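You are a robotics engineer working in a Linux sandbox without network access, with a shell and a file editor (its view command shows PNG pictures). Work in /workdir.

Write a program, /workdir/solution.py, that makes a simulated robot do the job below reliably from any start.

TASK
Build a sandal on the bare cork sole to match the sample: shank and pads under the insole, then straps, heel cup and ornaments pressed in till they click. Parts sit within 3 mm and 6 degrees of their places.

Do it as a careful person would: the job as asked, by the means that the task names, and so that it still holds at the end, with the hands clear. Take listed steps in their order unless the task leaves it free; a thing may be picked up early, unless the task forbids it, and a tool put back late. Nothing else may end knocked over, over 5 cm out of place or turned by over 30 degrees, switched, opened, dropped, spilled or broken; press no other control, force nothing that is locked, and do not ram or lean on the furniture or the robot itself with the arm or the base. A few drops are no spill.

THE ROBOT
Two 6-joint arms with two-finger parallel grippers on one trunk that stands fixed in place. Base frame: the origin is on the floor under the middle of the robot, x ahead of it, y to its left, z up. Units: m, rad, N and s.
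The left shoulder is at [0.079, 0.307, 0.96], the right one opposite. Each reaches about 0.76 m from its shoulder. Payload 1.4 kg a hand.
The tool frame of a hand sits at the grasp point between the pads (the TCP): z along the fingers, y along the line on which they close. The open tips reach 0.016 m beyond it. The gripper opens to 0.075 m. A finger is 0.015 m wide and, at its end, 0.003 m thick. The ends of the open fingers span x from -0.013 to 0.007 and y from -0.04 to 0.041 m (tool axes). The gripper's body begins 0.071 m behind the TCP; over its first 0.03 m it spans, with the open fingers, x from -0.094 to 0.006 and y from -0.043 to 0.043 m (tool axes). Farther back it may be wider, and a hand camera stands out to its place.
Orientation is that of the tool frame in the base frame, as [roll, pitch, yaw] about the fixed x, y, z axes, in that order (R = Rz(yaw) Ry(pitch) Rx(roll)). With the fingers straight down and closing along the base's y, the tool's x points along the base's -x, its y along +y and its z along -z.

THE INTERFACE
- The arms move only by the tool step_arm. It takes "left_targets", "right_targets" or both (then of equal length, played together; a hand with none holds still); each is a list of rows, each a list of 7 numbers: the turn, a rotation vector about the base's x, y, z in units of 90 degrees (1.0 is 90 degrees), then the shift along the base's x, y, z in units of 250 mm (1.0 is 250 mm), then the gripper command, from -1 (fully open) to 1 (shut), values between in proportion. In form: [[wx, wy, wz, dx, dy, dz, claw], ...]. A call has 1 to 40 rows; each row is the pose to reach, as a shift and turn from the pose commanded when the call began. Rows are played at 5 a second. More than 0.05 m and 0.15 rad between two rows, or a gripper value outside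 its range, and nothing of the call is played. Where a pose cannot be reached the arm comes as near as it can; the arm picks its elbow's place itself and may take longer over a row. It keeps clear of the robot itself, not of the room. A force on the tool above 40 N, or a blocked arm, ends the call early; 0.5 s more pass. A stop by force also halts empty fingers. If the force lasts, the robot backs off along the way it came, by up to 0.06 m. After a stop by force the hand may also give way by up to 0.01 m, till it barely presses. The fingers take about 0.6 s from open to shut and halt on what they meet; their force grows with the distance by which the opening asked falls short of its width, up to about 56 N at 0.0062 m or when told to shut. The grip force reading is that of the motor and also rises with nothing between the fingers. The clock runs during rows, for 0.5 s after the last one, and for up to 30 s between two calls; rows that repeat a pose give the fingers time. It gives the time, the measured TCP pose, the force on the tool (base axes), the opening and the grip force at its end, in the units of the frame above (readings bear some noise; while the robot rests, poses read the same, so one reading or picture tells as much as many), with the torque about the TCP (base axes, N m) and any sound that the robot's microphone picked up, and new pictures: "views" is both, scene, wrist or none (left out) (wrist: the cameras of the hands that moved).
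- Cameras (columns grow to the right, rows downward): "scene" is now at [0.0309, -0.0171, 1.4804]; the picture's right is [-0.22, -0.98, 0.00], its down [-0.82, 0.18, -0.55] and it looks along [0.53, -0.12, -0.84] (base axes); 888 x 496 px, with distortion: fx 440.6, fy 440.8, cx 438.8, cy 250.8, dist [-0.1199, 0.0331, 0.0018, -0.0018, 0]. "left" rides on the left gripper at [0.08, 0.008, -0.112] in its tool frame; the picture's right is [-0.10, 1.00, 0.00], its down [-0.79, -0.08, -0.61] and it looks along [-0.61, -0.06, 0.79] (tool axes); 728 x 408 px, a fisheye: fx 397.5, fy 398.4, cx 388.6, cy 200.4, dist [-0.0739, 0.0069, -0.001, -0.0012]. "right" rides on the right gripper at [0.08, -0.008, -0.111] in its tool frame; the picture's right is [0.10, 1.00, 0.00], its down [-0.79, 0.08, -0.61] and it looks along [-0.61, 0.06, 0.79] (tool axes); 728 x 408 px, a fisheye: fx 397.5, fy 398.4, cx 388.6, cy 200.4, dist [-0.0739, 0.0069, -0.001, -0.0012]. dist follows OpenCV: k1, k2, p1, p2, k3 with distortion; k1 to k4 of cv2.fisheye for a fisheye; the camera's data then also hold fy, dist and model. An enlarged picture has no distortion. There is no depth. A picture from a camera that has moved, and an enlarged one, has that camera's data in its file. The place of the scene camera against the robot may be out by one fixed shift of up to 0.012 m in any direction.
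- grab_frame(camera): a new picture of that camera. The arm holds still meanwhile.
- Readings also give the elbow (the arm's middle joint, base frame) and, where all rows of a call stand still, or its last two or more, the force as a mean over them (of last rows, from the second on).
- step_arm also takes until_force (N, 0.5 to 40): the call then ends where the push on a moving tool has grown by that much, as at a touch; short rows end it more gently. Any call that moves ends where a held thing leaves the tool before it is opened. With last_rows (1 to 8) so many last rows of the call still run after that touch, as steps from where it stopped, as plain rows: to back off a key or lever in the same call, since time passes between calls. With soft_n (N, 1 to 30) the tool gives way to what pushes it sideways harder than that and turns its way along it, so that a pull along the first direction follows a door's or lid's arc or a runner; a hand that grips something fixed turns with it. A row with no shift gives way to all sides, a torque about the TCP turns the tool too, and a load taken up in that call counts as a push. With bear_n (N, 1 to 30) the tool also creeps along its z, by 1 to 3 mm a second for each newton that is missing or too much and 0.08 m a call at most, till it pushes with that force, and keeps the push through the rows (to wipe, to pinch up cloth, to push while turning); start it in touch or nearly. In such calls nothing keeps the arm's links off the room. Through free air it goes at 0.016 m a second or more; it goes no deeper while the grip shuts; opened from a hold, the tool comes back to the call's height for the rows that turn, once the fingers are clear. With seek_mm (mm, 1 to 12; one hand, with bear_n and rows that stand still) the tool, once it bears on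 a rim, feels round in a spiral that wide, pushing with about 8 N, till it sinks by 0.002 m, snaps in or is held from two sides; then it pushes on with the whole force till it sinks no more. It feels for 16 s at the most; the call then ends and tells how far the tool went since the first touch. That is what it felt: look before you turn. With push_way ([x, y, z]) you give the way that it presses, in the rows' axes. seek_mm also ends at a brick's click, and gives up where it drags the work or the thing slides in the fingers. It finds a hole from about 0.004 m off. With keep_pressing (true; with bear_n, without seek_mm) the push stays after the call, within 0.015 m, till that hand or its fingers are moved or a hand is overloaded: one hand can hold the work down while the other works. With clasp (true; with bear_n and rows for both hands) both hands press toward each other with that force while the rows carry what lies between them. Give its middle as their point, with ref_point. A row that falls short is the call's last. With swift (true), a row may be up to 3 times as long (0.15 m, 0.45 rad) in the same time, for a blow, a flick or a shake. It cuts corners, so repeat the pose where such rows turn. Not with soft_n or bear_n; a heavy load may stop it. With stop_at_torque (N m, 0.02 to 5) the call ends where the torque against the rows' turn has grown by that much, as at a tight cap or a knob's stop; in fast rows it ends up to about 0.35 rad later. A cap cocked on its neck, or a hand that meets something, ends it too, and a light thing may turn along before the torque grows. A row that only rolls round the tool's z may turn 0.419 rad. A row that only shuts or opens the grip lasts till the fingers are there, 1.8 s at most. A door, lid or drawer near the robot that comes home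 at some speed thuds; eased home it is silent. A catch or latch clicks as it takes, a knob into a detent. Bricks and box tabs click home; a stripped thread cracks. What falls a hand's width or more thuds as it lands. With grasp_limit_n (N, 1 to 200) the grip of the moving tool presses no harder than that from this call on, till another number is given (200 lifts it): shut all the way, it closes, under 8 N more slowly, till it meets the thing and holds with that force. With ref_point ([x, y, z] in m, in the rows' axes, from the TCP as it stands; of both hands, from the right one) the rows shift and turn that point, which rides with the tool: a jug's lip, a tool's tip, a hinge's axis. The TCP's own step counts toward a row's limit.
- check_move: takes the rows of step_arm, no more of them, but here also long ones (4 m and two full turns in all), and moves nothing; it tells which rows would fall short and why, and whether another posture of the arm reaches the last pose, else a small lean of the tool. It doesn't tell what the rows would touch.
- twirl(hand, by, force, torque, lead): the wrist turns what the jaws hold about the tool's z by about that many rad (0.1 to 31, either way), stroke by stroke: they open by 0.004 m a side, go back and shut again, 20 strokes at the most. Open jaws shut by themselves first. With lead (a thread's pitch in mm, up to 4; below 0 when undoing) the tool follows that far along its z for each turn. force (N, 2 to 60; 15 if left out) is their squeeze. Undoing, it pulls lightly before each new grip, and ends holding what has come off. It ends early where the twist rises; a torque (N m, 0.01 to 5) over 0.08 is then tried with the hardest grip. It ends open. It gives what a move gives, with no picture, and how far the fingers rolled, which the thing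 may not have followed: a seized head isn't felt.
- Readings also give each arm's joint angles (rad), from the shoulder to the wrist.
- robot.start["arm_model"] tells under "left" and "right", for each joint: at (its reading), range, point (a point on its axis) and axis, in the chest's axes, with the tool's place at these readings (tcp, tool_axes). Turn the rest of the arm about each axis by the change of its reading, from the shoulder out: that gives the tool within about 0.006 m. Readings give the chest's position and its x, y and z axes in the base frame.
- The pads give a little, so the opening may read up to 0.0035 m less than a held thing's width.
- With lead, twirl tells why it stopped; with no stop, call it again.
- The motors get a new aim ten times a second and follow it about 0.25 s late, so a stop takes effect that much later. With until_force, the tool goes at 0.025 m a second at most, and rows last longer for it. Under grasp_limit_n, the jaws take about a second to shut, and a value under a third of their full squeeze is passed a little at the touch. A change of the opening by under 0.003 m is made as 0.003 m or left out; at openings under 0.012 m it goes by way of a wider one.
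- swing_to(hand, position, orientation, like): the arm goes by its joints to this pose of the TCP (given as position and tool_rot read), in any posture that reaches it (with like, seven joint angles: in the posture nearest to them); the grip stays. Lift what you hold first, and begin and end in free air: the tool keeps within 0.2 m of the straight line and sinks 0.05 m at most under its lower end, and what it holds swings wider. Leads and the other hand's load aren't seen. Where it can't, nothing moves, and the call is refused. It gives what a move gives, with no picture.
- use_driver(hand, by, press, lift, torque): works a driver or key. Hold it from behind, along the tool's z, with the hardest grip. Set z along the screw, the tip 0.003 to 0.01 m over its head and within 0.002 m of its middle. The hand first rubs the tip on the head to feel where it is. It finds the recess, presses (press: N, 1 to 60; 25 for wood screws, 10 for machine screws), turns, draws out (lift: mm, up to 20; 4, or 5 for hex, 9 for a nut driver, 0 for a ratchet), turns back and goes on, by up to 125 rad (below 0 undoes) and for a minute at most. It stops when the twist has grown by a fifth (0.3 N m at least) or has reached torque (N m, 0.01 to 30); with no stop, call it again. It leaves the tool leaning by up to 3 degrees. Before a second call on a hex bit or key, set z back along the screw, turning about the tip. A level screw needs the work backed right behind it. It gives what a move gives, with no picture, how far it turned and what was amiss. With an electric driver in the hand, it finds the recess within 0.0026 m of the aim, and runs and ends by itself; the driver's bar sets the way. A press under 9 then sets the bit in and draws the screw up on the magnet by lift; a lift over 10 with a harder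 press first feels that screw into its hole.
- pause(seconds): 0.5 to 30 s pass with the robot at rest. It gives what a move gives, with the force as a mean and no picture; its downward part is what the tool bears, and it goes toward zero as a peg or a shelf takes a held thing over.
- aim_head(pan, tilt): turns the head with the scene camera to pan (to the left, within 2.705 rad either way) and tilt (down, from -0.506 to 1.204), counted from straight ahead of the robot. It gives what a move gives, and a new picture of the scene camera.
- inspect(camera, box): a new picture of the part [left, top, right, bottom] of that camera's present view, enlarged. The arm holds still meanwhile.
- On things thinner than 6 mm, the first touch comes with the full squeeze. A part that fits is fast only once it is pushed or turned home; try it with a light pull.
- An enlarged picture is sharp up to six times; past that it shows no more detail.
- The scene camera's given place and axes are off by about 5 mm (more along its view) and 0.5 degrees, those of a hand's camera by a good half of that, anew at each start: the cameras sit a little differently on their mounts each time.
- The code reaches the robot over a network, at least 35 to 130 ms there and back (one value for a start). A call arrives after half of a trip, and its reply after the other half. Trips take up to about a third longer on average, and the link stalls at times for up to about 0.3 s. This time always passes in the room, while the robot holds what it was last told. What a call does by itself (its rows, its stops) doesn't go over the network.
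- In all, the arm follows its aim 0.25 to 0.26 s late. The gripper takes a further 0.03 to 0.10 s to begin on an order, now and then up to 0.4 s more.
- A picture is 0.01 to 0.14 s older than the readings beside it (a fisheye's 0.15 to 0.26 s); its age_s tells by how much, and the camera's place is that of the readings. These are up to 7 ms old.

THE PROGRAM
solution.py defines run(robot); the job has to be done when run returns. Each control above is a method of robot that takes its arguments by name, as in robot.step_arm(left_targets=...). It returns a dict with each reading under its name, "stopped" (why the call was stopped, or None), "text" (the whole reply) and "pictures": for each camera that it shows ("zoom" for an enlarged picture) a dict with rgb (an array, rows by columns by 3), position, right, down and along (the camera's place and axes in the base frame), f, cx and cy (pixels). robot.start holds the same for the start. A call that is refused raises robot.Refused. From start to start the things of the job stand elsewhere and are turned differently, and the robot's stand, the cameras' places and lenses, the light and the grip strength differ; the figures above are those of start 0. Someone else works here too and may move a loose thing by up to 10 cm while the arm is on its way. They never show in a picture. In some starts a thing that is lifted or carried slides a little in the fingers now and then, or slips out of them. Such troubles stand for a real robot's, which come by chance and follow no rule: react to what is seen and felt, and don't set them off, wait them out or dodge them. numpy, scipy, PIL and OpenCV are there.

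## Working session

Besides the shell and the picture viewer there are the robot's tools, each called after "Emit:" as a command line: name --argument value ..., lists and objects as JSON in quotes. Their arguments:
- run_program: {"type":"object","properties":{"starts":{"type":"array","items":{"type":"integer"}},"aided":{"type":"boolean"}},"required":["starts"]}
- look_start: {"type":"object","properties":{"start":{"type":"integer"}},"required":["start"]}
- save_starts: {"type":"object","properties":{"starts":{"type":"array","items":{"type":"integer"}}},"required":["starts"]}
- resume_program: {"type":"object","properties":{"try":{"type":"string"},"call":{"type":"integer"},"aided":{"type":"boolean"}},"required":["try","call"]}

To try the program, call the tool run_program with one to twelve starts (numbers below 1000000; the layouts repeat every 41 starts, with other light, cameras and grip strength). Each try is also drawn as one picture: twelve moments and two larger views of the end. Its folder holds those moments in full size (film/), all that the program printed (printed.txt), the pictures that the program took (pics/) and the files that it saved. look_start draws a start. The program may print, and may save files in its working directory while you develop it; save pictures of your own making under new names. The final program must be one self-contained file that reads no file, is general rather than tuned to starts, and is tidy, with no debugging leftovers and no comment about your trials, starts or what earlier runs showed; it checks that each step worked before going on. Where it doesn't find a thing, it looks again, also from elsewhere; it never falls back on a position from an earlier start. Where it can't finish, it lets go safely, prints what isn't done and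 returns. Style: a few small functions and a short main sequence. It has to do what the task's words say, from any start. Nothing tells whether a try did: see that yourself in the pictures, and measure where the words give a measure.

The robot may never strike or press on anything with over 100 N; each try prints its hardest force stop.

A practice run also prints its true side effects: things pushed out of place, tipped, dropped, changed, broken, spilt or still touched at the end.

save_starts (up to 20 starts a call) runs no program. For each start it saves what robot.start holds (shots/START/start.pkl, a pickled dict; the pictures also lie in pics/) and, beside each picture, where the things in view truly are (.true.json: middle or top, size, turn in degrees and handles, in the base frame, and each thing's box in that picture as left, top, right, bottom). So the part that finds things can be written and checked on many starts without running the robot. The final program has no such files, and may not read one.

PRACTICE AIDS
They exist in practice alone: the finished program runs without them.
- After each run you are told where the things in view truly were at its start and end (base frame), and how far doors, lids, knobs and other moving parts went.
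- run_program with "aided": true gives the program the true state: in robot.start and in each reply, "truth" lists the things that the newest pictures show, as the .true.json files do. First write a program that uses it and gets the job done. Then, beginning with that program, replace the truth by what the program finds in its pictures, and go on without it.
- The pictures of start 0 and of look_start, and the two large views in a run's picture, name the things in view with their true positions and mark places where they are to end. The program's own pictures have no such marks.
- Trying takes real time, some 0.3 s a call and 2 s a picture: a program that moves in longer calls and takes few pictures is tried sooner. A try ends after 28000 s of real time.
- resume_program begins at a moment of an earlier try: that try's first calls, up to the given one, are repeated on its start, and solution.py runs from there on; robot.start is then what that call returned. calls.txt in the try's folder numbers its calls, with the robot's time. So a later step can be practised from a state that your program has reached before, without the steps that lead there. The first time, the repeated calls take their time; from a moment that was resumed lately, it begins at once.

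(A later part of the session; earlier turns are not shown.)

```bash
cd /workdir && cat src/60_plan.py
```

```text
# ---------------------------------------------------------------- planning

LEANS, STANDOFF = range(-50, 51, 10), 0.035
STOP_TILTS = {**dict.fromkeys(UPPERS, (0, 90)), **{name: TILTS[name][1:2] for name in STUDS}}
HALF_TURNS = {"heel cup": (120,), "buckle": (74, 180), **dict.fromkeys(STUDS, (90,))}
SIGHT_LINE = np.linspace((80, 0, -112), (45, 0, -35), 4) * MM


@functools.lru_cache(maxsize=80)
def hand_balls(opening):
    """Balls (x, y, z, radius) that stand for the gripper, in the tool frame."""
    depths = np.r_[16:-24:-4, -24:-63:-9.5]
    front, back, inner, outer = (np.interp(-depths, -np.array(FINGER_RINGS)[:, 0], v) for v in np.array(FINGER_RINGS).T[1:])
    edges = [(front, outer), (back, np.minimum(outer, inner + 3)), ((front + back) / 2, outer / 2 + 1)]
    balls = [np.c_[x, side * (opening / 2 + y), depths, (16 - depths) / 20] for x, y in edges for side in (-1, 1)]
    balls.append(np.c_[tips(opening) / MM, np.zeros(4)])
    balls.append([(-92, side * (opening / 2 + y), -54, 2) for side in (-1, 1) for y in (4, 16, 28)])
    balls.append([(x, y, -75, 12) for x in (-88, -44, 0) for y in np.linspace(-1, 1, 5) * max(35, opening / 2 + 15)])
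    balls.append([(85, 0, -115, 23), (45, 0, -115, 24), (-44, 0, -115, 38), (-44, 0, -155, 38)])
    return np.concatenate(balls) * MM


class Room:
    """Distances to the things on the table, to the wall, to the furniture beside the table and to the robot's plate."""
    CELL, LAYERS = 0.002, 80

    def __init__(self, table, things):
        self.table, self.corner = table, np.r_[table[0] - 0.04, TABLE_Z]
        heights = np.zeros(((TABLE_SIZE + 0.08) / self.CELL).astype(int))
        for solid, T in things:
            points = (apply(T, solid.skin[0]) - self.corner) / self.CELL
            cells = np.clip(np.rint(points[:, :2]).astype(int), 0, np.array(heights.shape) - 1)
            np.maximum.at(heights, tuple(cells.T), points[:, 2] - 1)
        layers = [np.full(heights.shape, 0.06, np.float32)]
        for k in range(self.LAYERS):
            across = (cv2.distanceTransform((heights <= k).astype(np.uint8), cv2.DIST_L2, 3) - 0.5) * self.CELL
            layers.append(np.minimum(across, layers[-1] + 0.8 * self.CELL))
        self.field = np.stack(layers[1:], -1)

    def distances(self, points):
        """From the things, from the surroundings and from the table's top."""
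        x, y, z = np.moveaxis(points, -1, 0)
        cells = np.clip(np.rint((points - self.corner) / self.CELL).astype(int), 0, np.array(self.field.shape) - 1)
        things = self.field[tuple(np.moveaxis(cells, -1, 0))] + np.maximum(z - TABLE_Z - self.LAYERS * self.CELL, 0)
        inside = np.minimum(y - self.table[0, 1], self.table[1, 1] - y)
        beside = np.minimum(np.max([inside + 0.045, z - 0.99, 0.12 - x], 0),
                            np.max([inside + 0.11, z - 1.25, self.table[0, 0] + 0.07 - x], 0))
        plate = np.hypot(np.maximum(x - 0.16, 0), np.maximum(np.abs(z - 0.84) - 0.045, 0)) - 0.002
        return np.array([things, np.min([beside, self.table[1, 0] - x, plate], 0), z - TABLE_Z])

    def distance(self, points):
        return self.distances(points)[:2].min(0)

    def clearances(self, arm, joints, balls):
        """The least of each of those distances for an arm in these postures."""
        T, points, axes = arm.chain(joints)
        links = np.stack([points[:, 2], points[:, 2:4].mean(1), points[:, 3], points[:, 4] + 0.062 * axes[:, 4],
                          points[:, 4] - 0.04 * axes[:, 4]], 1)
        centres = np.concatenate([apply(T, balls[:, :3]), links], 1).astype(np.float32)
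        return (self.distances(centres) - np.r_[balls[:, 3], 0.055, 0.05, 0.05, 0.04, 0.04]).min(-1)

    def clearance(self, arm, joints, balls):
        """Least distance of an arm from everything but the table, and its least height over that."""
        things, around, height = self.clearances(arm, joints, balls)
        return np.minimum(things, around), height


class Grasp:
    """A way to hold a part: the tool's pose in the part's frame, and the width between the fingers (mm)."""

    def __init__(self, name, flip, centre, axis, lean, ahead=-UP, spare=5, floor=None, wall=False, pinch=None, cost=0.0,
                 final=True):
        self.cost, self.final, self.width = cost, final, np.inf
        for _ in range(4 if wall else 1):
            y = unit(np.array(axis, float))
            z = Rotation.from_rotvec(y * np.radians(lean)).apply(unit(ahead - y * (y @ ahead)))
            R = np.c_[np.cross(y, z) * flip, y * flip, z]
            self.T = pose(R, (np.array(centre) - 13 * z) * MM)
            if floor is not None:
                self.T[2, 3] += floor * MM - apply(self.T, tips(0))[:, 2].min()
            held = self.between(name, 20 if wall else 80)
            if len(held) < 12:
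                return
            if wall:
                normal = R @ np.linalg.svd(held - held.mean(0), full_matrices=False)[2][2]
                axis = normal * np.sign(normal @ y)
        low, high = held[:, 1].min(), held[:, 1].max()
        if pinch is not None:
            off = abs(apply(self.T, held[held[:, 1] > high - 0.3] * MM)[:, 1].mean() / MM - pinch)
            if off > 2:
                return
        self.T, self.away = self.T @ shift(0, (low + high) / 2 * MM, 0), unit(-z - 2 * ahead) @ R
        if held[:, 2].min() > -50 and (high - low < 8.5 or not wall):
            self.width, self.opening = high - low, round(min(OPEN, high - low + 2 * spare))

    def entries(self, askew):
        """Poses of the tool in which to shut the fingers: a thin part turns into line when it is pinched askew."""
        angles = np.array([-0.42, -0.21, 0.21, 0.42]) * min(1, 10 / self.width)
        turns = np.r_[turn(0, angles), turn(2, angles)] if askew else np.eye(3)[None]
        return self.T @ shift(0, 0, 0.013) @ pose(turns) @ shift(0, 0, -0.013)

    def between(self, name, reach):
        """Points of the part (mm, tool frame) that lie in the fingers' way."""
        x, y, z = points = apply(inv(self.T), SOLIDS[name].skin[0]).T / MM
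        rings = np.array(FINGER_RINGS)
        back, outer = (np.interp(-z, -rings[:, 0], rings[:, k]) for k in (2, 4))
        return points.T[(z < 17) & (x < 7.5) & (x > np.minimum(back, -7.5)) & (np.abs(y) < reach / 2 + outer)]


def strap_grasps(name):
    """From above by the edges; by the wall while it lies on an edge; and by a leg, aslant, to stand it up."""
    (line, normals), edge = arch_of(name), SLOTS[name][3] / 2 + 3
    yield from (dict(centre=(0, 0, line[:, 1].max() - 5), axis=(0, 1, 0), lean=lean, spare=4) for lean in LEANS)
    legs = [(0, z, slant) for z in (11, 13, 17, 24, 32) for slant in (-45, 43, 47, 51, 53) if z < 0.5 * line[:, 1].max()]
    walls = [(i, line[i, 1], slant) for i in np.linspace(1, len(line) // 2, 5).astype(int) for slant in range(-45, 46, 15)]
    for (i, z, slant), side in itertools.product(legs + walls, (1, -1)):
        yield dict(centre=(line[i, 0], side * (edge - (edge / 2 - 3 if slant > 30 else 9)), z), lean=side * slant, wall=True,
                   axis=(normals[i, 0], 0, normals[i, 1]), ahead=np.array([0, -side, 0]), spare=6, final=False)


def cup_grasps(_):
    """Across both sides, where a press bears on all tabs alike; across the front, to stand it up; or by the rim."""
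    for y, lean in itertools.product((11, 14, 17, 20), LEANS):
        yield dict(centre=(0, y, 38), axis=(1, 0, 0), lean=lean, pinch=CUP_MIDDLE)
    for lean in range(-180, 46, 15):
        yield dict(centre=(0, 35, 24), axis=(1, 0, 0), lean=lean, final=False)
    wall = curve(mirrored(CUP_WALL), 29)
    for i, lean in itertools.product((2, 5, 8, 11, 14, 17, 20, 23, 26), range(-75, 76, 15)):
        yield dict(centre=wall[i] - 8 * UP, axis=(*normals_of(wall)[i], 0), lean=lean, spare=4, wall=True, cost=2,
                   final=7 < i < 21)


def round_grasps(name):
    """With the lowest corner of the pads at the middle; and from all sides, for a stud that has fallen over."""
    for lean in range(0, 56, 5):
        c, s = np.cos(np.radians(lean)), np.sin(np.radians(lean))
        aside = 7.7 * c - 4.2 * s - np.interp(lean, (0, 15, 30, 55), (7.7, 3.7, 1.8, -1))
        yield dict(centre=(0, aside, 0), axis=(1, 0, 0), lean=lean, floor=5.3 if name in STUDS else 3.3)
    for lean, corner in itertools.product(range(0, 181, 15) if name in STUDS else (), (-5.3, 5.3)):
        centre = turn(0, np.radians(lean)) @ (0, corner, 1.5) + 8 * UP
        yield dict(centre=centre, axis=(1, 0, 0), lean=lean, cost=0.5, final=False)


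def flat_grasps(name):
    """Square to the part's sides; or askew, where there is no other way to reach it."""
    centre, floor, axes = {"shank": ((0, 0, 0), 1.5, (0,)), "forefoot pad": ((0, 0, 0), 3.3, (90, 0, 35, -35)),
                           "insole": ((-2, -18, 0), -4.5, (1.7,)), "buckle": ((0, 0, 0), 2.4, (90, 0, 65, -65))}[name]
    for (rank, yaw), lean in itertools.product(enumerate(axes), (-57, *LEANS, 57)):
        yield dict(centre=centre, axis=turn(2, np.radians(yaw))[:, 0], lean=lean, cost=1.5 * rank, final=rank < 2,
                   floor=0.3 if name == "buckle" and rank else floor)
    if name == "shank":
        for y, slope, lean in itertools.product((-27, 27), (-30, -20, -10, 10, 20, 30), (-25, 0, 25)):
            yield dict(centre=(0, y, 1), axis=turn(1, np.radians(slope))[:, 0], lean=lean, cost=abs(slope) / 10, final=False)
    elif name == "buckle":
        for lean, corner in itertools.product((*range(-180, 180, 15), -130, 130), (-4, 0, 4)):
            yield dict(centre=turn(0, np.radians(lean)) @ (0, corner, 1.5) + UP, axis=(1, 0, 0), lean=lean, cost=2, final=False)
    elif name == "insole":
        for lean in (-40, -30, *range(-20, 21, 5), 30, 40):
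            yield dict(centre=centre, axis=(1, 0.03, 0), lean=lean, floor=0.6, cost=2 + abs(lean) / 5)
        for slope, lean in itertools.product((-12, -6, 6, 12), (-20, 0, 20)):
            yield dict(centre=(-2, -18, -abs(slope) / 2), axis=(1, 0.03, np.radians(slope)), lean=lean, cost=3, final=False)


@functools.cache
def grasps_of(name):
    ways = strap_grasps if name in ARCHES else cup_grasps if name in UPPERS else round_grasps if name in ROUND else flat_grasps
    grasps = [Grasp(name, flip, **way) for way in ways(name) for flip in (1, -1)]
    return [grasp for grasp in grasps if grasp.width < OPEN - 4]


def grazing(tools, least):
    """By how much the camera's view of the fingers is less steep than this."""
    return np.maximum(least - tools[..., 2, :3] @ unit(SIGHT_LINE[0]), 0)


def seating_cost(name, grasp):
    """Cost of seeing the part and its seat from a low angle; infinite for a grasp that cannot seat it."""
    return grazing(grasp.T, 0.6) * (30 if name == "insole" else 10) if grasp.final else np.inf


def posture_costs(arm, room, tools, opening):
    """Cost of bringing the tool to each of these poses; infinite where that cannot be done."""
    costs, can = np.full(len(tools), np.inf), np.flatnonzero(tools[:, 2, 2] < -0.5)
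    joints, play = arm.inverse(tools[can])
    can, joints, play = (v[play > 0.06] for v in (can, joints, play))
    hover, hover_play = arm.inverse(backed(tools[can], STANDOFF + 0.005))
    play = np.min([play, hover_play, arm.inverse(raised(tools[can], 0.02))[1]], 0)
    can, joints, hover, play = (v[play > 0.04] for v in (can, joints, hover, play))
    if len(can):
        balls = hand_balls(opening)
        free, height = room.clearance(arm, joints, balls)
        free = np.minimum(free, room.clearance(arm, hover, balls[balls[:, 2] < -0.05])[0])
        cramped = 0.006 / np.maximum(free, 2e-4) - 5000 * np.minimum(free, 0) + 0.001 / np.maximum(height, 1e-4)
        strained = 4 * (1 + tools[can, 2, 2]) + 0.08 / play + np.interp(joints[:, 2], (0.5, 0.8, 1.1, 1.4), (9, 3, 0.8, 0))
        blinkered = 3 * np.clip(1 - room.distance(apply(tools[can], SIGHT_LINE)).min(1) / 0.035, 0, 1)
        costs[can] = np.where((free > -0.004) & (height > 0.0005), cramped + strained + blinkered, np.inf)
    return costs


def laid_down(name, poses, grip, opening):
    """Resting poses of a held part, leant and lifted just enough for the hand to clear the table, and what that costs."""
    _, first, kind = np.unique(poses[:, 2].round(4) + 0.0, axis=0, return_index=True, return_inverse=True)
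    leans, balls = np.radians([0, -3, 3, -6, 6, -9, 9]), hand_balls(opening)
    turns = grip @ pose(turn(1, leans)) @ inv(grip)
    ways = poses[first, None] @ turns
    bottom = apply(ways, SOLIDS[name].points)[..., 2].min(-1)
    drop = np.maximum(bottom + 0.0015 - (apply(ways @ grip, balls[:, :3])[..., 2] - balls[:, 3]).min(-1), 0)
    costs = np.where(drop < 0.015, 25 * np.abs(leans) + 0.7 * drop / MM, np.inf)
    best = (kind.ravel(), costs.argmin(1)[kind.ravel()])
    return pose(p=np.outer((TABLE_Z - bottom + drop)[best], UP)) @ poses @ turns[best[1]], costs[best]


def grasp_costs(arms, room, name, poses):
    """Costs by arm, grasp and pose of the part."""
    return np.array([[g.cost + posture_costs(arm, room, poses @ g.T, g.opening) for g in grasps_of(name)] for arm in arms])


def stop_costs(arms, room, name, poses):
    """Costs of putting the part down, and of taking it up, by arm, grasp and resting pose."""
    costs = np.full((2, len(arms), len(grasps_of(name)), len(poses)), np.inf, np.float32)
    for (a, arm), (g, grasp) in itertools.product(enumerate(arms), enumerate(grasps_of(name))):
        laid, awkward = laid_down(name, poses, grasp.T, grasp.opening)
        can = np.isfinite(awkward)
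        costs[:, a, g, can] = grasp.cost + awkward[can] + posture_costs(arm, room, laid[can] @ grasp.T, grasp.opening)
        costs[1, a, g] += np.where(awkward > 0.65, np.inf, 12 * grazing(laid @ grasp.T, 0.4))
    return costs


def free_places(name, room, tilts):
    """Resting poses on free spots of the table, for a part to be put down and taken anew."""
    (x0, y0), (x1, y1) = room.table
    spots = np.array([(x, y, TABLE_Z) for x in np.arange(max(x0 + 0.06, 0.26), min(x1 - 0.07, 0.58), 0.01)
                      for y in np.arange(max(y0 + 0.12, -0.5), min(y1 - 0.12, 0.5), 0.01)])
    free = room.distance(spots) - min(SOLIDS[name].radius, 0.042)
    merit, chosen = np.where(free > 0.008, np.minimum(free, 0.04), 0), []
    while merit.max() > 0 and len(chosen) < 36:
        chosen.append(spots[merit.argmax()])
        merit[np.linalg.norm(spots - chosen[-1], axis=1) < 0.055] = 0
    poses = [lying(name, tilt, x, y, yaw) for x, y, _ in chosen for tilt in tilts for yaw in yaws_of(name, tilt, 20)]
    poses = np.reshape(poses, (-1, 4, 4))
    points = apply(poses, few(SOLIDS[name].skin[0]))
    return poses[(room.distance(points).min(1) > 0.008) & ((points[..., :2] > room.table[0]) & (points[..., :2] < room.table[1])).all((1, 2))]


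class Plan:
    """What the rest of a part's way to its seat costs, by arm and grasp, directly or by way of stops on the table."""

    def __init__(self, arms, name, T, seat_pose, room):
        self.arms, self.name, self.room, self.twins = arms, name, room, twins_of(name)
        self.half_turns = HALF_TURNS.get(name, ()) if T[2, 2] < -0.3 else ()
        self.stops = self.onward = None
        self.seats = shift(0, 0, 0.012 if name in INLAYS else 0.005) @ seat_pose @ self.twins
        self.ahead = 2 * grasp_costs(arms, room, name, self.seats).min(2) + [seating_cost(name, g) for g in grasps_of(name)]

    def consider_stops(self):
        """Works out in which poses the part can be put down, and the cost from each onward."""
        if self.stops is None:
            places = free_places(self.name, self.room, STOP_TILTS.get(self.name, (0,)) + self.half_turns)
            twins = self.twins[::12 if self.name in STUDS else 2 if self.name in ROUND else 1]
            self.stops = (places[:, None] @ twins).reshape(-1, 4, 4)
            down, up = stop_costs(self.arms, self.room, self.name, self.stops)
            if self.half_turns:
                rests = np.array([settled(self.name, T) @ twins for T in places]).reshape(-1, 4, 4)
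                up = stop_costs(self.arms, self.room, self.name, rests)[1]
            for _ in range(3):
                onward = (up + self.ahead[..., None]).min((0, 1)).reshape(-1, len(twins)).min(1)
                self.onward = 6 + np.repeat(onward, len(twins))
                self.ahead = np.minimum(self.ahead, (down + self.onward).min(2, initial=np.inf))

    def options(self, T, room, habit, askew):
        """The best of the ways to take the part at T: its whole cost, its own share of that, arm, grasp and tool pose."""
        grasps, rest = grasps_of(self.name), (afloat if perched(self.name, T) else settled)(self.name, T)
        tools = np.array([(rest @ self.twins[:, None] @ grasp.entries(askew)).reshape(-1, 4, 4) for grasp in grasps])
        openings = [min(OPEN, grasp.opening + 8 * askew) for grasp in grasps]
        own = np.array([[grasp.cost + 4 * askew + posture_costs(arm, room, *way) for grasp, *way in zip(grasps, tools, openings)]
                        for arm in self.arms]) + 12 * grazing(tools, 0.4)
        if (own + self.ahead[..., None]).min() > 10.5:
            self.consider_stops()
        tools = T @ inv(rest) @ tools
        costs = own + self.ahead[..., None]
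        for cost, arm in zip(costs, self.arms):
            hovers = arm.inverse(backed(tools, STANDOFF))[0]
            cost += habit * np.minimum(np.abs(hovers - arm.joints).max(-1), 0.6)
            cost += sum(4 * np.exp(-10 * np.square(hovers - joints).sum(-1)) for joints in arm.failed)
        a, g, k = np.unravel_index(costs.argmin(), costs.shape)
        grasp = copy.copy(grasps[g])
        grasp.opening = openings[g]
        return costs[a, g, k], own[a, g, k], self.arms[a], grasp, tools[g, k]

    def choose(self, T, room, habit):
        """The best arm, grasp and tool pose for the part at T: by habit near the present posture, and unlike any that failed."""
        best = self.options(T, room, habit, False)
        if best[1] > 12 or np.isinf(best[0]):
            best = min(best, self.options(T, room, habit, True), key=lambda option: option[0])
        if np.isinf(best[0]):
            raise Trouble(f"no hand can get at the {self.name}")
        return best[2:]

    def goal(self, arm, grasp, grip):
        """Where to take the part, given the tool's true pose in its frame, and whether that is the seat."""
        opening = grasp.opening
        direct = 2 * posture_costs(arm, self.room, self.seats @ grip, opening) + seating_cost(self.name, grasp)
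        if direct.min() > 9:
            self.consider_stops()
            poses, awkward = laid_down(self.name, self.stops, grip, opening)
            away = np.abs(arm.inverse(poses @ grip)[0] - arm.joints).max(-1)
            costs = posture_costs(arm, self.room, poses @ grip, opening) + awkward + self.onward + 0.3 * away
            if costs.min(initial=np.inf) < direct.min():
                return poses[costs.argmin()], False
        if np.isinf(direct.min()):
            raise Trouble(f"there is no place for the {self.name}")
        return self.seats[direct.argmin()], True


def route(hand, goal, room, load=None):
    """Corners of a short, clear way to these joint positions. A load (points in the tool frame) stays over the table."""
    def lifts(joints):
        raised = [hand.inverse(shift(0, 0, h) @ hand.forward(joints)) for h in (0.03, 0.06, 0.1, 0.15)]
        return [joints] + [u for u, play in raised if play > 0.04]

    def drawn_in(joints, part):
        return joints + part * (TUCKED - joints) * [0, 1, 1, 1, 1, 0]

    start, best = hand.joints, (np.inf, None)
    balls = hand_balls(round(max(hand.width, hand.opening)))
    balls = balls if load is None else np.r_[balls, np.c_[load, np.zeros(len(load))]]
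    for a, b, part in itertools.product(lifts(start), lifts(goal), (0, 0.25, 0.55, 1)):
        corners = np.array([start, a, drawn_in(a, part), drawn_in(b, part), b, goal])
        run = np.r_[0, np.cumsum(np.abs(np.diff(corners, axis=0)) @ [0.4, 0.4, 0.3, 0.2, 0.2, 0.08])]
        if run[-1] < best[0]:
            at = np.linspace(0, run[-1], int(run[-1] / 0.015) + 2)
            path = np.stack([np.interp(at, run, joint) for joint in corners.T], 1)
            free = room.clearances(hand, path, balls).T
            ends = np.minimum(free[0], free[-1])
            margins = np.minimum((0.035, 0.025, 0.025), ends + (1, 0.01, 1))
            touches = (free < np.minimum(ends, 0.002) - 0.001).sum(0)
            cost = run[-1] + 800 * (np.maximum(margins - free, 0) ** 2).sum() + touches @ (10, 20, 10)
            if load is not None:
                cost += 2 * np.maximum(room.table[0] + 0.04 - hand.forward(path)[:, :2, 3], 0).sum()
            best = min(best, (cost, [c for c, step in zip(corners[1:], np.diff(run)) if step > 1e-6] or [goal]), key=lambda b: b[0])
    if best[0] > 20:
        raise Trouble("there is no clear way")
    return best[1]


def viewpoints(hand, room, point, near, far, height, aside=0.12):
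    """Joint positions, at least so high over the table, at which the hand's camera sees this point above the fingers."""
    middle, spread = np.array([0, 0.4, 1.5, 0.7, 0, 0]), np.array([1.4, 0.8, 1.0, 0.75, 0.6, 1.8])
    joints = middle + spread * np.random.default_rng(0).uniform(-1, 1, (120000, 6))
    local = apply(inv(hand.forward(joints) @ hand.mount), np.array([point]))[:, 0]
    distance = np.linalg.norm(local, axis=1)
    joints = joints[(unit(local) @ unit(np.array([0, -0.17, 1])) > np.cos(aside)) & (distance > near) & (distance < far)]
    free, above = room.clearance(hand, joints, hand_balls(OPEN))
    tools = hand.forward(joints)
    return joints[(free > 0.04) & (above > height) & (tools[:, 2, 2] < -0.6) & ((tools @ hand.mount)[:, 2, 2] < -0.6)]
```

```bash
cd /workdir && cat src/50_arm.py src/70_bench.py
```

```text
# ---------------------------------------------------------------- the arms

UPPER_ARM, FOREARM, FOREARM_BEND, WRIST = 0.264, np.hypot(0.245, 0.06), np.arctan2(0.06, 0.245), 0.074
WRIST_TO_TCP = np.array([0.044, 0, 0.1663])
JOINT_LIMITS = np.array([[-1.7, -1.536, 0.035, -1.536, -1.536, -2.059], [1.7, 2.059, 3.054, 1.536, 1.536, 2.059]])
LAGS = np.outer([-1, 1], [5, 15, 10, 8, 8, 6]) * 1e-3
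STIFFNESS = np.array([80, 80, 80, 10, 10, 10.0])
TUCKED = np.array([0, -0.55, 2.0, 1.45, 0, 0])
MIDWAY = np.array([0, 0.53, 1.55, 1.05, 0, 0])
OPEN = 75
CLICKS = {"snap": 1, "pop": -1}


class Trouble(Exception):
    """A step did not go as planned."""


class Missing(Trouble):
    """A thing was looked for everywhere in vain."""


MISHAPS = (Trouble, ValueError, IndexError, cv2.error)


class Arm:
    """Joints: base yaw, shoulder, elbow, wrist pitch, wrist yaw and roll."""

    def __init__(self, side):
        self.side, self.outward = side, 1 if side == "left" else -1
        self.base = np.array([0.06, 0.3 * self.outward, 0.96])

    def chain(self, joints):
        """The tool's pose, and a point on each joint's axis, and those axes."""
        yaw, shoulder, elbow, pitch, swing, roll = np.moveaxis(joints, -1, 0)
        heading, slope = turn(2, yaw), shoulder + elbow - np.pi / 2
        rises = np.stack([0 * yaw, np.pi / 2 - shoulder, FOREARM_BEND - slope, -slope - pitch], -1)[..., None]
        links = (np.cos(rises) * heading[..., None, :, 0] + np.sin(rises) * UP) * [[0.02], [UPPER_ARM], [FOREARM], [WRIST]]
        points = self.base + np.concatenate([0 * links[..., :1, :], links, 0 * links[..., :1, :]], -2).cumsum(-2)
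        pitched = heading @ turn(1, slope + pitch)
        R = pitched @ turn(2, swing) @ turn(0, roll) @ turn(1, np.pi / 2)
        axes = np.stack([heading[..., 2], *[heading[..., 1]] * 3, pitched[..., 2], R[..., 2]], -2)
        return pose(R, points[..., 5, :] + R @ WRIST_TO_TCP), points, axes

    def forward(self, joints):
        return self.chain(joints)[0]

    def jacobian(self, joints, point):
        _, points, axes = self.chain(joints)
        return np.c_[np.cross(axes, point - points), axes].T

    def inverse(self, T):
        """Joints for a pose of the tool, and by how much they keep from their limits and the elbow from being straight."""
        R = T[..., :3, :3]
        x, y, z = np.moveaxis(T[..., :3, 3] - R @ WRIST_TO_TCP - self.base, -1, 0)
        yaw = np.arctan2(y, x)
        M = turn(2, -yaw) @ R @ turn(1, -np.pi / 2)
        down = np.arctan2(-M[..., 2, 0], M[..., 0, 0])
        r, z = np.hypot(x, y) - 0.02 - WRIST * np.cos(down), z + WRIST * np.sin(down)
        d = np.hypot(r, z)
        shoulder = np.arctan2(r, z) - np.arccos(np.clip((UPPER_ARM ** 2 + d ** 2 - FOREARM ** 2) / (2 * UPPER_ARM * d), -1, 1))
        slope = FOREARM_BEND - np.arctan2(z - UPPER_ARM * np.cos(shoulder), r - UPPER_ARM * np.sin(shoulder))
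        joints = np.stack([yaw, shoulder, slope - shoulder + np.pi / 2, down - slope,
                           np.arcsin(np.clip(M[..., 1, 0], -1, 1)), np.arctan2(-M[..., 1, 2], M[..., 1, 1])], -1)
        room = np.minimum(joints - JOINT_LIMITS[0], JOINT_LIMITS[1] - joints).min(-1)
        return joints, np.minimum(room, joints[..., 2] - FOREARM_BEND - 0.27)


class Rig:
    """The robot's controls. Keeps the latest readings, and the sounds of parts that snap in or pop out."""

    def __init__(self, robot):
        self.robot, self.readings, self.clicks = robot, dict(robot.start), []

    def __call__(self, control, **arguments):
        try:
            reply = getattr(self.robot, control)(**arguments)
        except self.robot.Refused as refusal:
            raise Trouble(f"the robot refused: {refusal}") from refusal
        self.readings.update(reply)
        self.clicks += [CLICKS[sound] for sound in reply.get("heard", "").split(", ") if sound in CLICKS]
        return reply

    def clicked(self, since):
        """Whether the last that was heard, after so many clicks, was a part snapping home."""
        return self.clicks[since:][-1:] == [1]


class Hand(Arm):
    """Moves one arm. Its joints truly stand at their readings plus offsets, which its camera finds."""

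    def __init__(self, rig, side):
        super().__init__(side)
        self.rig, self.nominal, self.offsets, self.opening = rig, Arm(side), np.zeros(6), OPEN
        self.aim, self.lags = self.joints, LAGS
        self.held = self.grasp = self.hold = self.origin = None
        self.tried, self.failed = [], []
        self.lens = rig.readings["pictures"][side]
        self.mount = inv(self.read_pose) @ Picture(self.lens).T

    def adjust(self, offsets):
        """Takes on these offsets; in a middling posture they turn the tool without shifting it."""
        self.offsets = offsets
        self.base = self.nominal.base + (self.nominal.forward(MIDWAY) - self.nominal.forward(MIDWAY + offsets))[:3, 3]

    def reading(self, name):
        return self.rig.readings[f"{self.side}_{name}"]

    @property
    def width(self):
        return self.reading("width") / MM

    @property
    def read_pose(self):
        return pose(Rotation.from_euler("xyz", self.reading("tool_rot")).as_matrix(), self.reading("position"))

    @property
    def joints(self):
        yaw, shoulder, _, elbow, pitch, swing, roll = self.reading("joint angles")
        rough = np.array([-yaw * self.outward, shoulder, elbow, pitch, (swing - np.pi / 2) * self.outward, -roll * self.outward])
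        T, weights = self.nominal.forward(rough), np.repeat([7, 0.7], 3)
        A = self.nominal.jacobian(rough, T[:3, 3]) * weights[:, None]
        return rough + self.offsets + np.linalg.solve(A.T @ A + np.eye(6), A.T @ (weights * gap(self.read_pose, T)))

    @property
    def tool(self):
        return self.forward(self.joints)

    def synchronise(self):
        """Makes the commanded pose a known one."""
        T = self.read_pose
        self.aim = self.nominal.inverse(T)[0]
        self.rig("swing_to", hand=self.side, position=T[:3, 3].tolist(), orientation=list(self.reading("tool_rot")))

    def rows_to(self, corners, pace):
        """Joint positions along straight lines from the present aim through these, at most pace metres apart."""
        path = [self.aim + self.offsets]
        for corner in corners:
            tools = self.forward(np.linspace(path[-1], corner, 11))
            steps = inv(tools[:-1]) @ tools[1:]
            size = np.linalg.norm(np.r_[steps[:, :3, 3], 0.32 * rotvec(steps)], axis=1).max()
            path += list(np.linspace(path[-1], corner, int(10 * size / pace) + 2)[1:])
        return path[1:]

    def play(self, path, **options):
        """Commands these joint positions, in rows that are short enough; tells whether that went without a stop."""
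        path = [np.clip(joints - self.offsets, *JOINT_LIMITS + [[0.01], [-0.01]]) + self.offsets for joints in path]
        while path := self.rows_to(path, 0.046):
            aims, path = np.array(path[:20]) - self.offsets, path[20:]
            start, claw = self.forward(self.aim), 1 - 2 * self.opening / OPEN
            steps = [gap(T, start) for T in self.forward(aims)]
            rows = [np.r_[d[3:] / (np.pi / 2), d[:3] / 0.25, claw].tolist() for d in steps]
            reply, self.aim = self.rig("step_arm", **{f"{self.side}_targets": rows}, **options), aims[-1]
            if reply["stopped"] or "out of reach" in reply["text"]:
                self.synchronise()
            if "left the tool" in reply["text"]:
                raise Trouble("it slipped out of the fingers")
            if reply["stopped"]:
                return False
        return True

    def go(self, *corners, pace=0.04, free=True):
        """Moves through these joint positions, aiming past the last for a moment by as much as the joints trail."""
        sense = np.clip((corners[-1] - (corners[-2] if len(corners) > 1 else self.joints)) / 0.001, -1, 1)
        shares = (1 + np.outer([-1, 1], sense)) / 2
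        path = self.rows_to([*corners[:-1], corners[-1] + (shares * self.lags).sum(0)], pace)
        if not self.play(path + path[-1:] * 2 + [corners[-1] + self.lags.mean(0)]):
            raise Trouble("the arm was stopped")
        short = (corners[-1] - self.joints) * np.abs(sense) * free
        if np.linalg.norm(self.jacobian(self.joints, self.tool[:3, 3]) @ short * np.repeat([1, 0.25], 3)) > 0.025:
            self.play(self.rows_to([self.joints - 0.3 * short], pace))
            raise Trouble("the arm is held up")
        learnt = (0.3 + 0.4 * shares) * np.clip(short, -0.012, 0.012) * (self.joints[2] > 0.7)
        self.lags = np.clip(self.lags + learnt, LAGS - 0.014, LAGS + 0.014)

    def reach(self, *tools, free=True):
        """Moves the tool through these poses nearby."""
        self.go(*self.inverse(np.array(tools))[0], pace=0.01 if free else 0.004, free=free)

    def grip(self, opening, **options):
        self.opening = opening
        return self.play([self.aim + self.offsets] * 2, **options)

    def push(self, tool, point, force, rows=2):
        """Aims so far past a pose of the tool that it bears with this force on a point."""
        joints = self.inverse(tool)[0]
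        aim = joints + self.lags.mean(0) + np.array(force) @ self.jacobian(joints, point)[:3] / STIFFNESS
        self.play(list(np.linspace(self.aim + self.offsets, aim, rows + 1)[1:]) + [aim] * 2)

    def look(self, points):
        """An enlarged picture that takes in these points, as far as they lie in the clear part of the view."""
        eye = self.tool @ self.mount
        pixels = np.clip(raw_pixels(self.lens, apply(inv(eye), points)), (120, 15), (660, 300))
        low, high = pixels.min(0) - 14, pixels.max(0) + 14
        side = np.clip((high - low).max(), 130, 400)
        corner = np.clip((low + high - side) / 2, 0, np.array(self.lens["rgb"].shape[1::-1]) - side)
        shot = self.rig("inspect", camera=self.side, box=np.r_[corner, corner + side].astype(int).tolist())["pictures"]["zoom"]
        return Picture(shot, eye)


# ---------------------------------------------------------------- the bench

class Bench:
    """The hands, and what is known of where things are."""

    def __init__(self, robot):
        self.rig = Rig(robot)
        self.hands = [Hand(self.rig, side) for side in ("left", "right")]
        self.table, self.poses, self.built, self.strayed = None, {}, (), set()
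        self.correction = np.eye(4)

    def solid(self, name):
        return sandal(self.built) if name == "sole" else SOLIDS[name]

    def things(self, *without):
        return [(self.solid(name), T) for name, T in self.poses.items() if name not in without]

    def room(self, *without):
        sunk = {name: shift(0, 0, -0.002 if name in ("block", "rest", "stand") else 0) @ T for name, T in self.poses.items()}
        return Room(self.table, [(self.solid(name), T) for name, T in sunk.items() if name not in without])

    def in_view(self, hand, *without):
        """What the hand's camera may see besides these things."""
        near = [(solid, T) for solid, T in self.things(*without) if np.linalg.norm(T[:3, 3] - hand.tool[:3, 3]) < 0.35]
        held = [(SOLIDS[hand.held], hand.tool @ hand.hold)] if hand.held and hand.held not in without else []
        return near + held + [(fingers(round(hand.width, 1)), hand.tool)]

    def park(self, hand):
        goal = TUCKED + [1.1 * hand.outward, 0, 0, 0, 0, 0]
        if np.abs(hand.joints - goal).max() > 0.1:
            hand.go(*(route(hand, goal, self.room()) if self.poses else [np.r_[hand.joints[0], goal[1:]], goal]))

    def travel(self, hand, goal):
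        """Takes a hand to these joint positions, with the other out of the way."""
        self.park(self.hands[hand is self.hands[0]])
        load = apply(hand.hold, few(SOLIDS[hand.held].skin[0])) if hand.held else None
        hand.go(*route(hand, goal, self.room(), load))


def overview(bench):
    """The table as seen from straight above, put together from enlarged pictures of the head's camera."""
    for hand in bench.hands:
        bench.park(hand)
    lens = bench.rig("aim_head", pan=0.0, tilt=1.0)["pictures"]["scene"]
    shots = []
    for xs, ys in itertools.product(((0.12, 0.34), (0.33, 0.57), (0.56, 0.9)), ((-0.72, -0.23), (-0.24, 0.24), (0.23, 0.72))):
        corners = np.array(list(itertools.product(xs, ys, [TABLE_Z])))
        pixels = np.clip(raw_pixels(lens, apply(inv(Picture(lens).T), corners)), 0, lens["rgb"].shape[1::-1])
        box = np.r_[pixels.min(0), pixels.max(0)].astype(int).tolist()
        shots.append(bench.rig("inspect", camera="scene", box=box)["pictures"]["zoom"])
    return top_view(shots)


def loose(bench):
    return [name for name in SEATS if name not in bench.built]


def note(bench, found):
    """Takes down the poses of things that were found, and of the supports that some of them lie on."""
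    for name, T in found.items():
        if perched(name, T):
            bench.poses[name] = T
            continue
        bench.poses[name] = T = settled(name, T)
        if name in SUPPORTS and T[2, 3] > TABLE_Z + 0.006 and name != "buckle":
            bench.poses.setdefault(SUPPORTS[name][0], raised(T, -SUPPORTS[name][1]))


def wanted(bench):
    """The solids of all things that should be on the table."""
    held = [hand.held for hand in bench.hands]
    return {name: bench.solid(name) for name in ("sole", "sample", "stand", "sign", *loose(bench)) if name not in held}


def survey(bench, least=0.015):
    """Finds what the head's camera shows; what has not moved by so much keeps the place that is known for it."""
    view = overview(bench)
    if bench.table is None:
        bench.table = find_table(view)
    back = inv(bench.correction)
    found = Finder(view, bench.table + back[:2, 3]).search(wanted(bench), {name: back @ T for name, T in bench.poses.items()})
    for name, T in found.items():
        T = settled(name, bench.correction @ T)
        if name not in bench.poses or unseated(name, T, bench.poses[name]) > least:
            note(bench, {name: T})


def scan(bench, spot):
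    """Looks down on a spot with a hand's camera for things that are missing, also on top of others."""
    room = bench.room()
    ways = [(unit(spot - (hand.forward(joints) @ hand.mount)[:3, 3])[2], hand, joints)
            for hand in bench.hands for joints in viewpoints(hand, room, spot, 0.25, 0.33, 0.12)]
    if ways:
        _, hand, joints = min(ways, key=lambda way: way[0])
        hand.opening = OPEN
        bench.travel(hand, joints)
        picture = hand.look(spot + level(oblong(0.3, 0.3), 0))
        review(bench, hand, picture, list(bench.poses), 0.025)
        missing = {name: solid for name, solid in wanted(bench).items() if name not in bench.poses}
        found = Finder(picture, bench.table, bench.in_view(hand)).search(missing, {})
        trace("scan", spot * 100, {n: (middle_of(n, T) * 1e3).round() for n, T in found.items()})
        note(bench, found)


def fit_mount(hand, views):
    """Corrects the place of the hand's camera by where it shows the fingers: views are pictures with their openings."""
    T, info = np.eye(4), belief(np.eye(4), hand.mount, [0.002] * 3 + [0.005] * 3)
    for reach in (30, 20, 12, 8, 5, 3, 3):
        H, g = info.copy(), info @ gap(np.eye(4), T)
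        for picture, width in views:
            picture = picture.placed(hand.mount)
            outline = Outline(picture, fingers(round(width, 1)), T)
            J, (offset, power) = slopes(picture, outline, T), outline.measure(picture, reach)
            w = np.clip(power / 0.6, 0, 1) ** 2 * ~outline.plain * (outline.points[:, 2] > -0.025) * min(1, outline.spacing / 12)
            w /= ((1 + (offset / (0.5 * reach)) ** 2) * 0.25 * reach) ** 2
            H, g = H + J.T @ (w[:, None] * J), g + J.T @ (w * offset)
        T = nudged(T, np.linalg.solve(H, g))
    hand.mount = inv(T) @ hand.mount


def fit_offsets(bench, sightings, guess):
    """Joint offsets and the sole's pose that agree with all sightings: hand, joint readings, sole in the camera's frame."""
    def sole(x):
        return shift(*x[12:14], 0) @ guess @ pose(turn(2, x[14]))

    def errors(x):
        for hand, offsets in zip(bench.hands, x[:12].reshape(2, 6)):
            hand.adjust(offsets.copy())
        gaps = [gap(hand.forward(joints + hand.offsets) @ hand.mount @ seen, sole(x)) for hand, joints, seen in sightings]
        spreads = np.repeat([0.0015, 0.005] * len(gaps) + [0.01, 0.04] * 2 + [0.012], 3)
        return np.r_[np.ravel(gaps), x] / spreads

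    x = least_squares(errors, np.zeros(15), loss="soft_l1", f_scale=2).x
    bench.poses["sole"] = sole(x)
    return errors(x)


def sight_sole(bench, hand):
    """Fits the sole, whose place is only roughly known, to a picture that shows the fingers too."""
    T, solid, own = bench.poses["sole"], bench.solid("sole"), bench.in_view(hand)[-1:]
    picture = hand.look(np.r_[apply(T, solid.points), apply(hand.tool, fingers(hand.opening).points)])
    fit = Fit([(picture, own)], solid, T, belief(T, picture.T, [0.02] * 3 + [0.06] * 3), (30, 24, 16, 12, 8, 5, 3, 3),
              swung(picture, solid, T, 0.05, own), 900)
    trace("calibration", hand, picture, solid, fit, T, own)
    return picture, fit


def study(bench, hand, guess, sightings):
    """A hand looks at the sole and its own fingers from several sides. Gives the pictures with their openings."""
    fit_offsets(bench, sightings, guess)
    for far, aside in ((0.34, 0.12), (0.38, 0.2), (0.5, 0.25)):
        spots = viewpoints(hand, bench.room(), guess[:3, 3] + TOP * MM * UP, 0.2, far, 0.09, aside)
        if len(spots) > 20:
            break
    apart, views = 10 + hand.forward(spots)[:, 2, 3], []
    for opening in (75, 20, 60, 35, 50, 75, 20, 60, 35):
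        hand.opening, goal = opening, spots[apart.argmax()]
        apart = np.minimum(apart, np.linalg.norm((spots - goal) * [1.5, 1, 1, 1, 1, 0.5], axis=1))
        with contextlib.suppress(Trouble):
            bench.travel(hand, goal)
            picture, fit = sight_sole(bench, hand)
            if fit.quality > 0.5:
                views.append((picture.placed(hand.mount), hand.width))
                sightings.append((hand, hand.joints - hand.offsets, inv(picture.T) @ fit.T))
                fit_offsets(bench, sightings, guess)
        if len(views) == 6:
            break
    return views


def calibrate(bench):
    """Learns where the hands truly are, and does so afresh if the sole was moved meanwhile."""
    for _ in range(3):
        guess, sightings = bench.poses["sole"], []
        views = {hand: study(bench, hand, guess, sightings) for hand in bench.hands}
        bench.poses["sole"] = guess
        survey(bench, 0.005)
        if bench.poses["sole"] is guess:
            break
    for hand in bench.hands:
        if len(views[hand]) < 3:
            raise Trouble("a hand's camera does not make out the sole")
        fit_mount(hand, views[hand])
    trace("residuals", fit_offsets(bench, sightings, guess)[:-15].reshape(-1, 6).std(0))
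    moved_by = shift(bench.poses["sole"][:3, 3] - guess[:3, 3])
    bench.poses.update({name: moved_by @ T for name, T in bench.poses.items() if name != "sole"})
    bench.table, bench.correction = bench.table + moved_by[:2, 3], moved_by @ bench.correction


def trace(*what):
    pass


def reaches(picture, T, first, least=3):
    """Ever shorter distances (pixels) over which to look for edges near a pose, from so many millimetres down."""
    return np.maximum(np.geomspace(first, 0.5, 5) * MM * picture.scale(T[:3, 3]), least)


def doubtful(name, fit, least):
    """Whether a fit is too poor to trust; silver and the buckle's back mirror what is round them, and so show fewer edges."""
    return fit.quality < least * (0.7 if name == "large stud" or name == "buckle" and fit.T[2, 2] < 0.3 else 1)


def best_fit(fits, enough=0.85):
    """The first of these fits that is good enough, or else the best; a later one has to be clearly better."""
    best = None
    for fit in fits:
        best = fit if best is None or fit.quality > best.quality + 0.05 else best
        if best.quality > enough:
            break
    return best


def unevenness(picture, name, T, others):
    """How far the brightness strays from an even slope where the flat underside of a stud would show."""
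    radius, view = SOLIDS[name].high[0] / MM, inv(picture.T)
    face = np.concatenate([level(circle(share * radius, n=40), STUD_PIN) for share in np.linspace(0.4, 0.88, 6)]) * MM
    local = apply(view @ T, face)
    depths = [solid.hit(view @ place, local[:, :2] / local[:, 2:])[0] for solid, place in [(SOLIDS[name], T), *others]]
    face = face[np.min(depths, 0) > local[:, 2] - 0.3 * MM]
    if len(face) < 20:
        return np.inf
    seen = picture.read(picture.pixels(apply(T, face))[None], 0.3 + 0.25 * MM * picture.scale(T[:3, 3]))[0, :, 0]
    strays = least_squares(lambda slope: 100 * face @ slope - seen, np.zeros(3), loss="soft_l1", f_scale=0.003).fun
    return np.percentile(np.abs(strays), 70)


def refit(bench, hand, picture, name, reach, doubt=0.0):
    """Fits a thing that lies within reach (metres) of its known place to a hand's picture.
    Where the fit is worse than doubt, the thing may have come to lean on another or fallen over."""
    solid, known, others = bench.solid(name), bench.poses[name], bench.in_view(hand, name)
    middle, eye = middle_of(name, known), picture.T[:3, 3]

    def fitted(T, far=1.0, aloft=False):
        height = 0.005 if aloft else 0.002
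        roll = 0.15 if aloft else 0.1 if name == "heel cup" or name not in ARCHES and T[2, 2] < 0.95 or T[2, 2] < -0.5 else 0.012
        weights, own = np.array([reach, reach, 2 * height]) ** -2, middle_of(name, T)
        ray = middle_of(name, swung(picture, solid, T, reach, others[-1:])) - eye
        start = shift(eye + far * ray * ((weights * ray) @ (own - eye)) / ((weights * ray) @ ray) - own) @ T
        prior = belief(T, shift(own), [0.01, 0.01, height, roll, roll, 0.1])
        return Fit([(picture, others)], solid, T, prior, reaches(picture, T, 3.5, 5 if name in STUDS else 3), start)

    fit = best_fit(fitted(known, far, perched(name, known)) for far in (1, 0.96, 1.04))
    if fit.quality < doubt:
        floors = {0.0, round(max(0, lowest(name, known)), 2)}
        tilted = [fitted(shift(middle) @ pose(prop) @ shift(-middle) @ known, far, True) for prop in PROPS for far in (1, 1.05)]
        fallen = [fitted(lying(name, tilt, *middle[:2], yaw, floor), 1, floor > 0) for floor in floors if name in CARRIERS
                  for tilt in TILTS[name] for yaw in yaws_of(name, tilt, 30)]
        fit = max(fit, *tilted, *fallen, key=lambda f: f.quality + 0.08 * (f is fit) - 0.04 * (f in tilted))
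    if doubt and name in STUDS:
        ways = [fit, fitted(fit.T @ pose(turn(0, np.pi), [0, 0, 16.2 * MM]), 1, perched(name, fit.T))]
        dome, pin = sorted(ways, key=lambda f: f.T[:3, 2] @ (middle - eye))
        trace("evenness", dome.quality, pin.quality, unevenness(picture, name, pin.T, others[-1:]) * 100)
        even = unevenness(picture, name, pin.T, others[-1:]) < 0.027
        fit = pin if pin.quality - dome.quality > (-0.27 if even else 0.15) else dome
    trace(name, hand, picture, solid, fit, known, others)
    return fit


def review(bench, hand, picture, names, reach):
    """Corrects the places of those of these things that a hand's picture shows."""
    for name in names:
        middle = middle_of(name, bench.poses[name])
        if name not in ("block", "rest") and picture.shows(middle) and np.linalg.norm(middle - picture.T[:3, 3]) < 0.38:
            fit = refit(bench, hand, picture, name, reach)
            if fit.quality > 0.65 and fit.seen > 100:
                note(bench, {name: fit.T})


def watch(bench, hand, name, reach, wide=False):
    """Looks at a loose part and notes where it is; a wide look notes its neighbours too."""
    points = apply(bench.poses[name], SOLIDS[name].points)
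    margin = (0.09 if wide else reach) * np.array([[1, 0, 0], [-1, 0, 0], [0, 1, 0], [0, -1, 0]])
    picture = hand.look((few(points)[:, None] + margin).reshape(-1, 3))
    fit = refit(bench, hand, picture, name, reach, 0.88 if name in bench.strayed else 0.65)
    if doubtful(name, fit, 0.45 if name in bench.strayed else 0.55):
        raise Trouble(f"the {name} is not where it was")
    bench.poses[name] = fit.T
    if wide:
        review(bench, hand, picture, [other for other in bench.poses if other != name], reach)
```

```bash
cd /workdir && cat t.sh sum.sh full.sh build.py; ./t.sh 076_start99 140 175 | cut -c1-220 | head -60; ls runs/076_start99 | head -40
```

```text
#!/bin/bash
# t.sh RUNDIR a b [exclude-regex]: trace lines of calls a..b
sed -E 's/ +/ /g; s/\[ /[/g; s/\. / /g; s/\.\]/]/g; s/-0 /0 /g' /workdir/runs/$1/trace.txt | awk -F'[][]' -v a=$2 -v b=$3 '$2>=a && $2<=b' | grep -v -E "^\[[0-9]+\] (${4:-ZZZ})" | cut -c1-135
#!/bin/bash
# summary of runs with prefix $1
for d in /workdir/runs/$1*; do echo "== $(basename $d) $(grep -h WALL $d/trace.txt) built $(grep -c BUILT $d/trace.txt) landings $(grep -c '] down' $d/trace.txt) picks $(grep -c gripped $d/trace.txt) strokes $(grep -c 'stroke 1.0' $d/trace.txt)"; grep -h -E "TROUBLE" $d/trace.txt | cut -c1-110 | head -${2:-8}; grep -h -E "\] END" $d/trace.txt | python3 -c "
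import sys,re
for l in sys.stdin:
    m=re.search(r'END (.*) TRUE \[(.*)\] yaw (.*) tilt (.*)',l)
    if not m: print('   ?',l.strip()); continue
    v=[float(x) for x in m[2].split()]
    if sum(x*x for x in v)**.5>2.6 or float(m[4])>3 or abs(float(m[3]))>3 and 'stud' not in m[1] and m[1]!='heel pad': print('   OFF',m[1],v,m[3],m[4],end=';')
print()"; done
cd /workdir; python3 build.py; cat > solution.py <<'F'
import sys; sys.path[:0]=['/workdir','/workdir/dev']
from harness import full
def run(robot): full(robot)
F
import glob,sys
fs=sorted(glob.glob('/workdir/src/*.py'))
s=''.join(open(f).read() for f in fs)
open('/workdir/sol.py','w').write(s)
if len(sys.argv)>1: open('/workdir/solution.py','w').write(s)
[140] gripped shank 12.9 13.999999999985999 26.5
[142] hold shank l q 0.92 n 573 [0.3 -1.2 -1.6 0.8 0.9 0.3]
[145] hold shank l q 0.94 n 523 [-0.1 0 -0.3 -0.4 -0.3 -0.2]
[145] sole l q 0.94 n 785 [-4.4 -0.9 -1.6 0.1 0.3 -0.2]
[145] aim [-1.7 -1.2 -12 0.4 0.2 -0.8] miss 6.4 tilt 1.1 TRUE [1.6 0.8 11.9] yaw 0.0 tilt 1
[147] hold shank l q 0.95 n 521 [0.1 0.4 1.3 0.8 -0.5 -0.3]
[147] sole l q 0.89 n 789 [-0.3 0.3 0.1 0 0.1 0.1]
[147] aim [-2.5 1.1 -3.8 0.5 0.6 0.1] miss 0.6 tilt 0.2 TRUE [2.6 -1.2 3.9] yaw -1.0 tilt 1
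[149] sole l q 0.93 n 765 [0.2 -0.2 -0.1 0 -0.3 0 ]
[149] down [-0.3 0.3 -2 -0.1 0.5 -0.1] TRUE [-0.4 -0.2 -2.1] yaw -1.0 tilt 1
[153] sole l q 0.89 n 813 [1.9 0.3 -0.1 -0.1 -0.3 0 ]
[153] part shank l q 1.00 n 467 [-0.1 0.4 -0.3 0.2 -0.5 0.1]
[153] unseated 0.5706020573820413 TRUE [-0.4 -0.2 -0.1] yaw 0.0 tilt 0
[153] BUILT shank TRUE [-0.4 -0.2 -0.1] yaw 0.0 tilt 0
[153] CHECKPOINT shank t 394.3 wall 454
[155] heel pad l q 0.89 n 491 [-1.2 3 -2.5 -0.1 0.1 1.4]
[157] heel pad l q 0.88 n 498 [-0.2 -0.7 3.4 0.3 0.1 -0.8]
[160] felt heel pad [0.7 0.2 0.3] [0.9, -1.0, 3.5]
[163] at grasp [-0.3 0.1 -5.7 -12.3 -7.6 2.2]
[164] at grasp [0.6 -0.4 -5.9 -10.9 -11.5 0 ]
[165] at grasp [1.1 -0.9 -6 -9.3 -14.5 2.4]
[166] at grasp [1.9 -1.8 -6.1 -12.6 -17.6 4.5]
[167] at grasp [2.6 -2 -6.2 -12.7 -19.1 4.8]
[168] at grasp [3.1 -2.1 -6.2 -12.9 -20.9 4.2]
[170] gripped heel pad 0.0 35.700000097981246 17.9
[170] TROUBLE the fingers missed the heel pad
calls.txt
f0017_calibration.jpg
f0020_calibration.jpg
f0023_calibration.jpg
f0026_calibration.jpg
f0028_calibration.jpg
f0030_calibration.jpg
f0035_calibration.jpg
f0038_calibration.jpg
f0040_calibration.jpg
f0043_calibration.jpg
f0045_calibration.jpg
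f0048_calibration.jpg
f0063_sign.jpg
f0063_small_stud.jpg
f0063_stand.jpg
f0063_toe_strap.jpg
f0065_buckle.jpg
f0065_heel_cup.jpg
f0065_stand.jpg
f0065_wide_strap.jpg
f0068_instep_strap.jpg
f0068_large_stud.jpg
f0068_small_stud.jpg
f0068_toe_strap.jpg
f0068_wide_strap.jpg
f0072_large_stud.jpg
f0072_sign.jpg
f0072_small_stud.jpg
f0072_toe_strap.jpg
f0076_instep_strap.jpg
f0076_wide_strap.jpg
f0078_instep_strap.jpg
f0078_large_stud.jpg
f0078_shank.jpg
f0078_small_stud.jpg
f0078_toe_strap.jpg
f0083_sample.jpg
f0083_sole.jpg
f0085_insole.jpg
```

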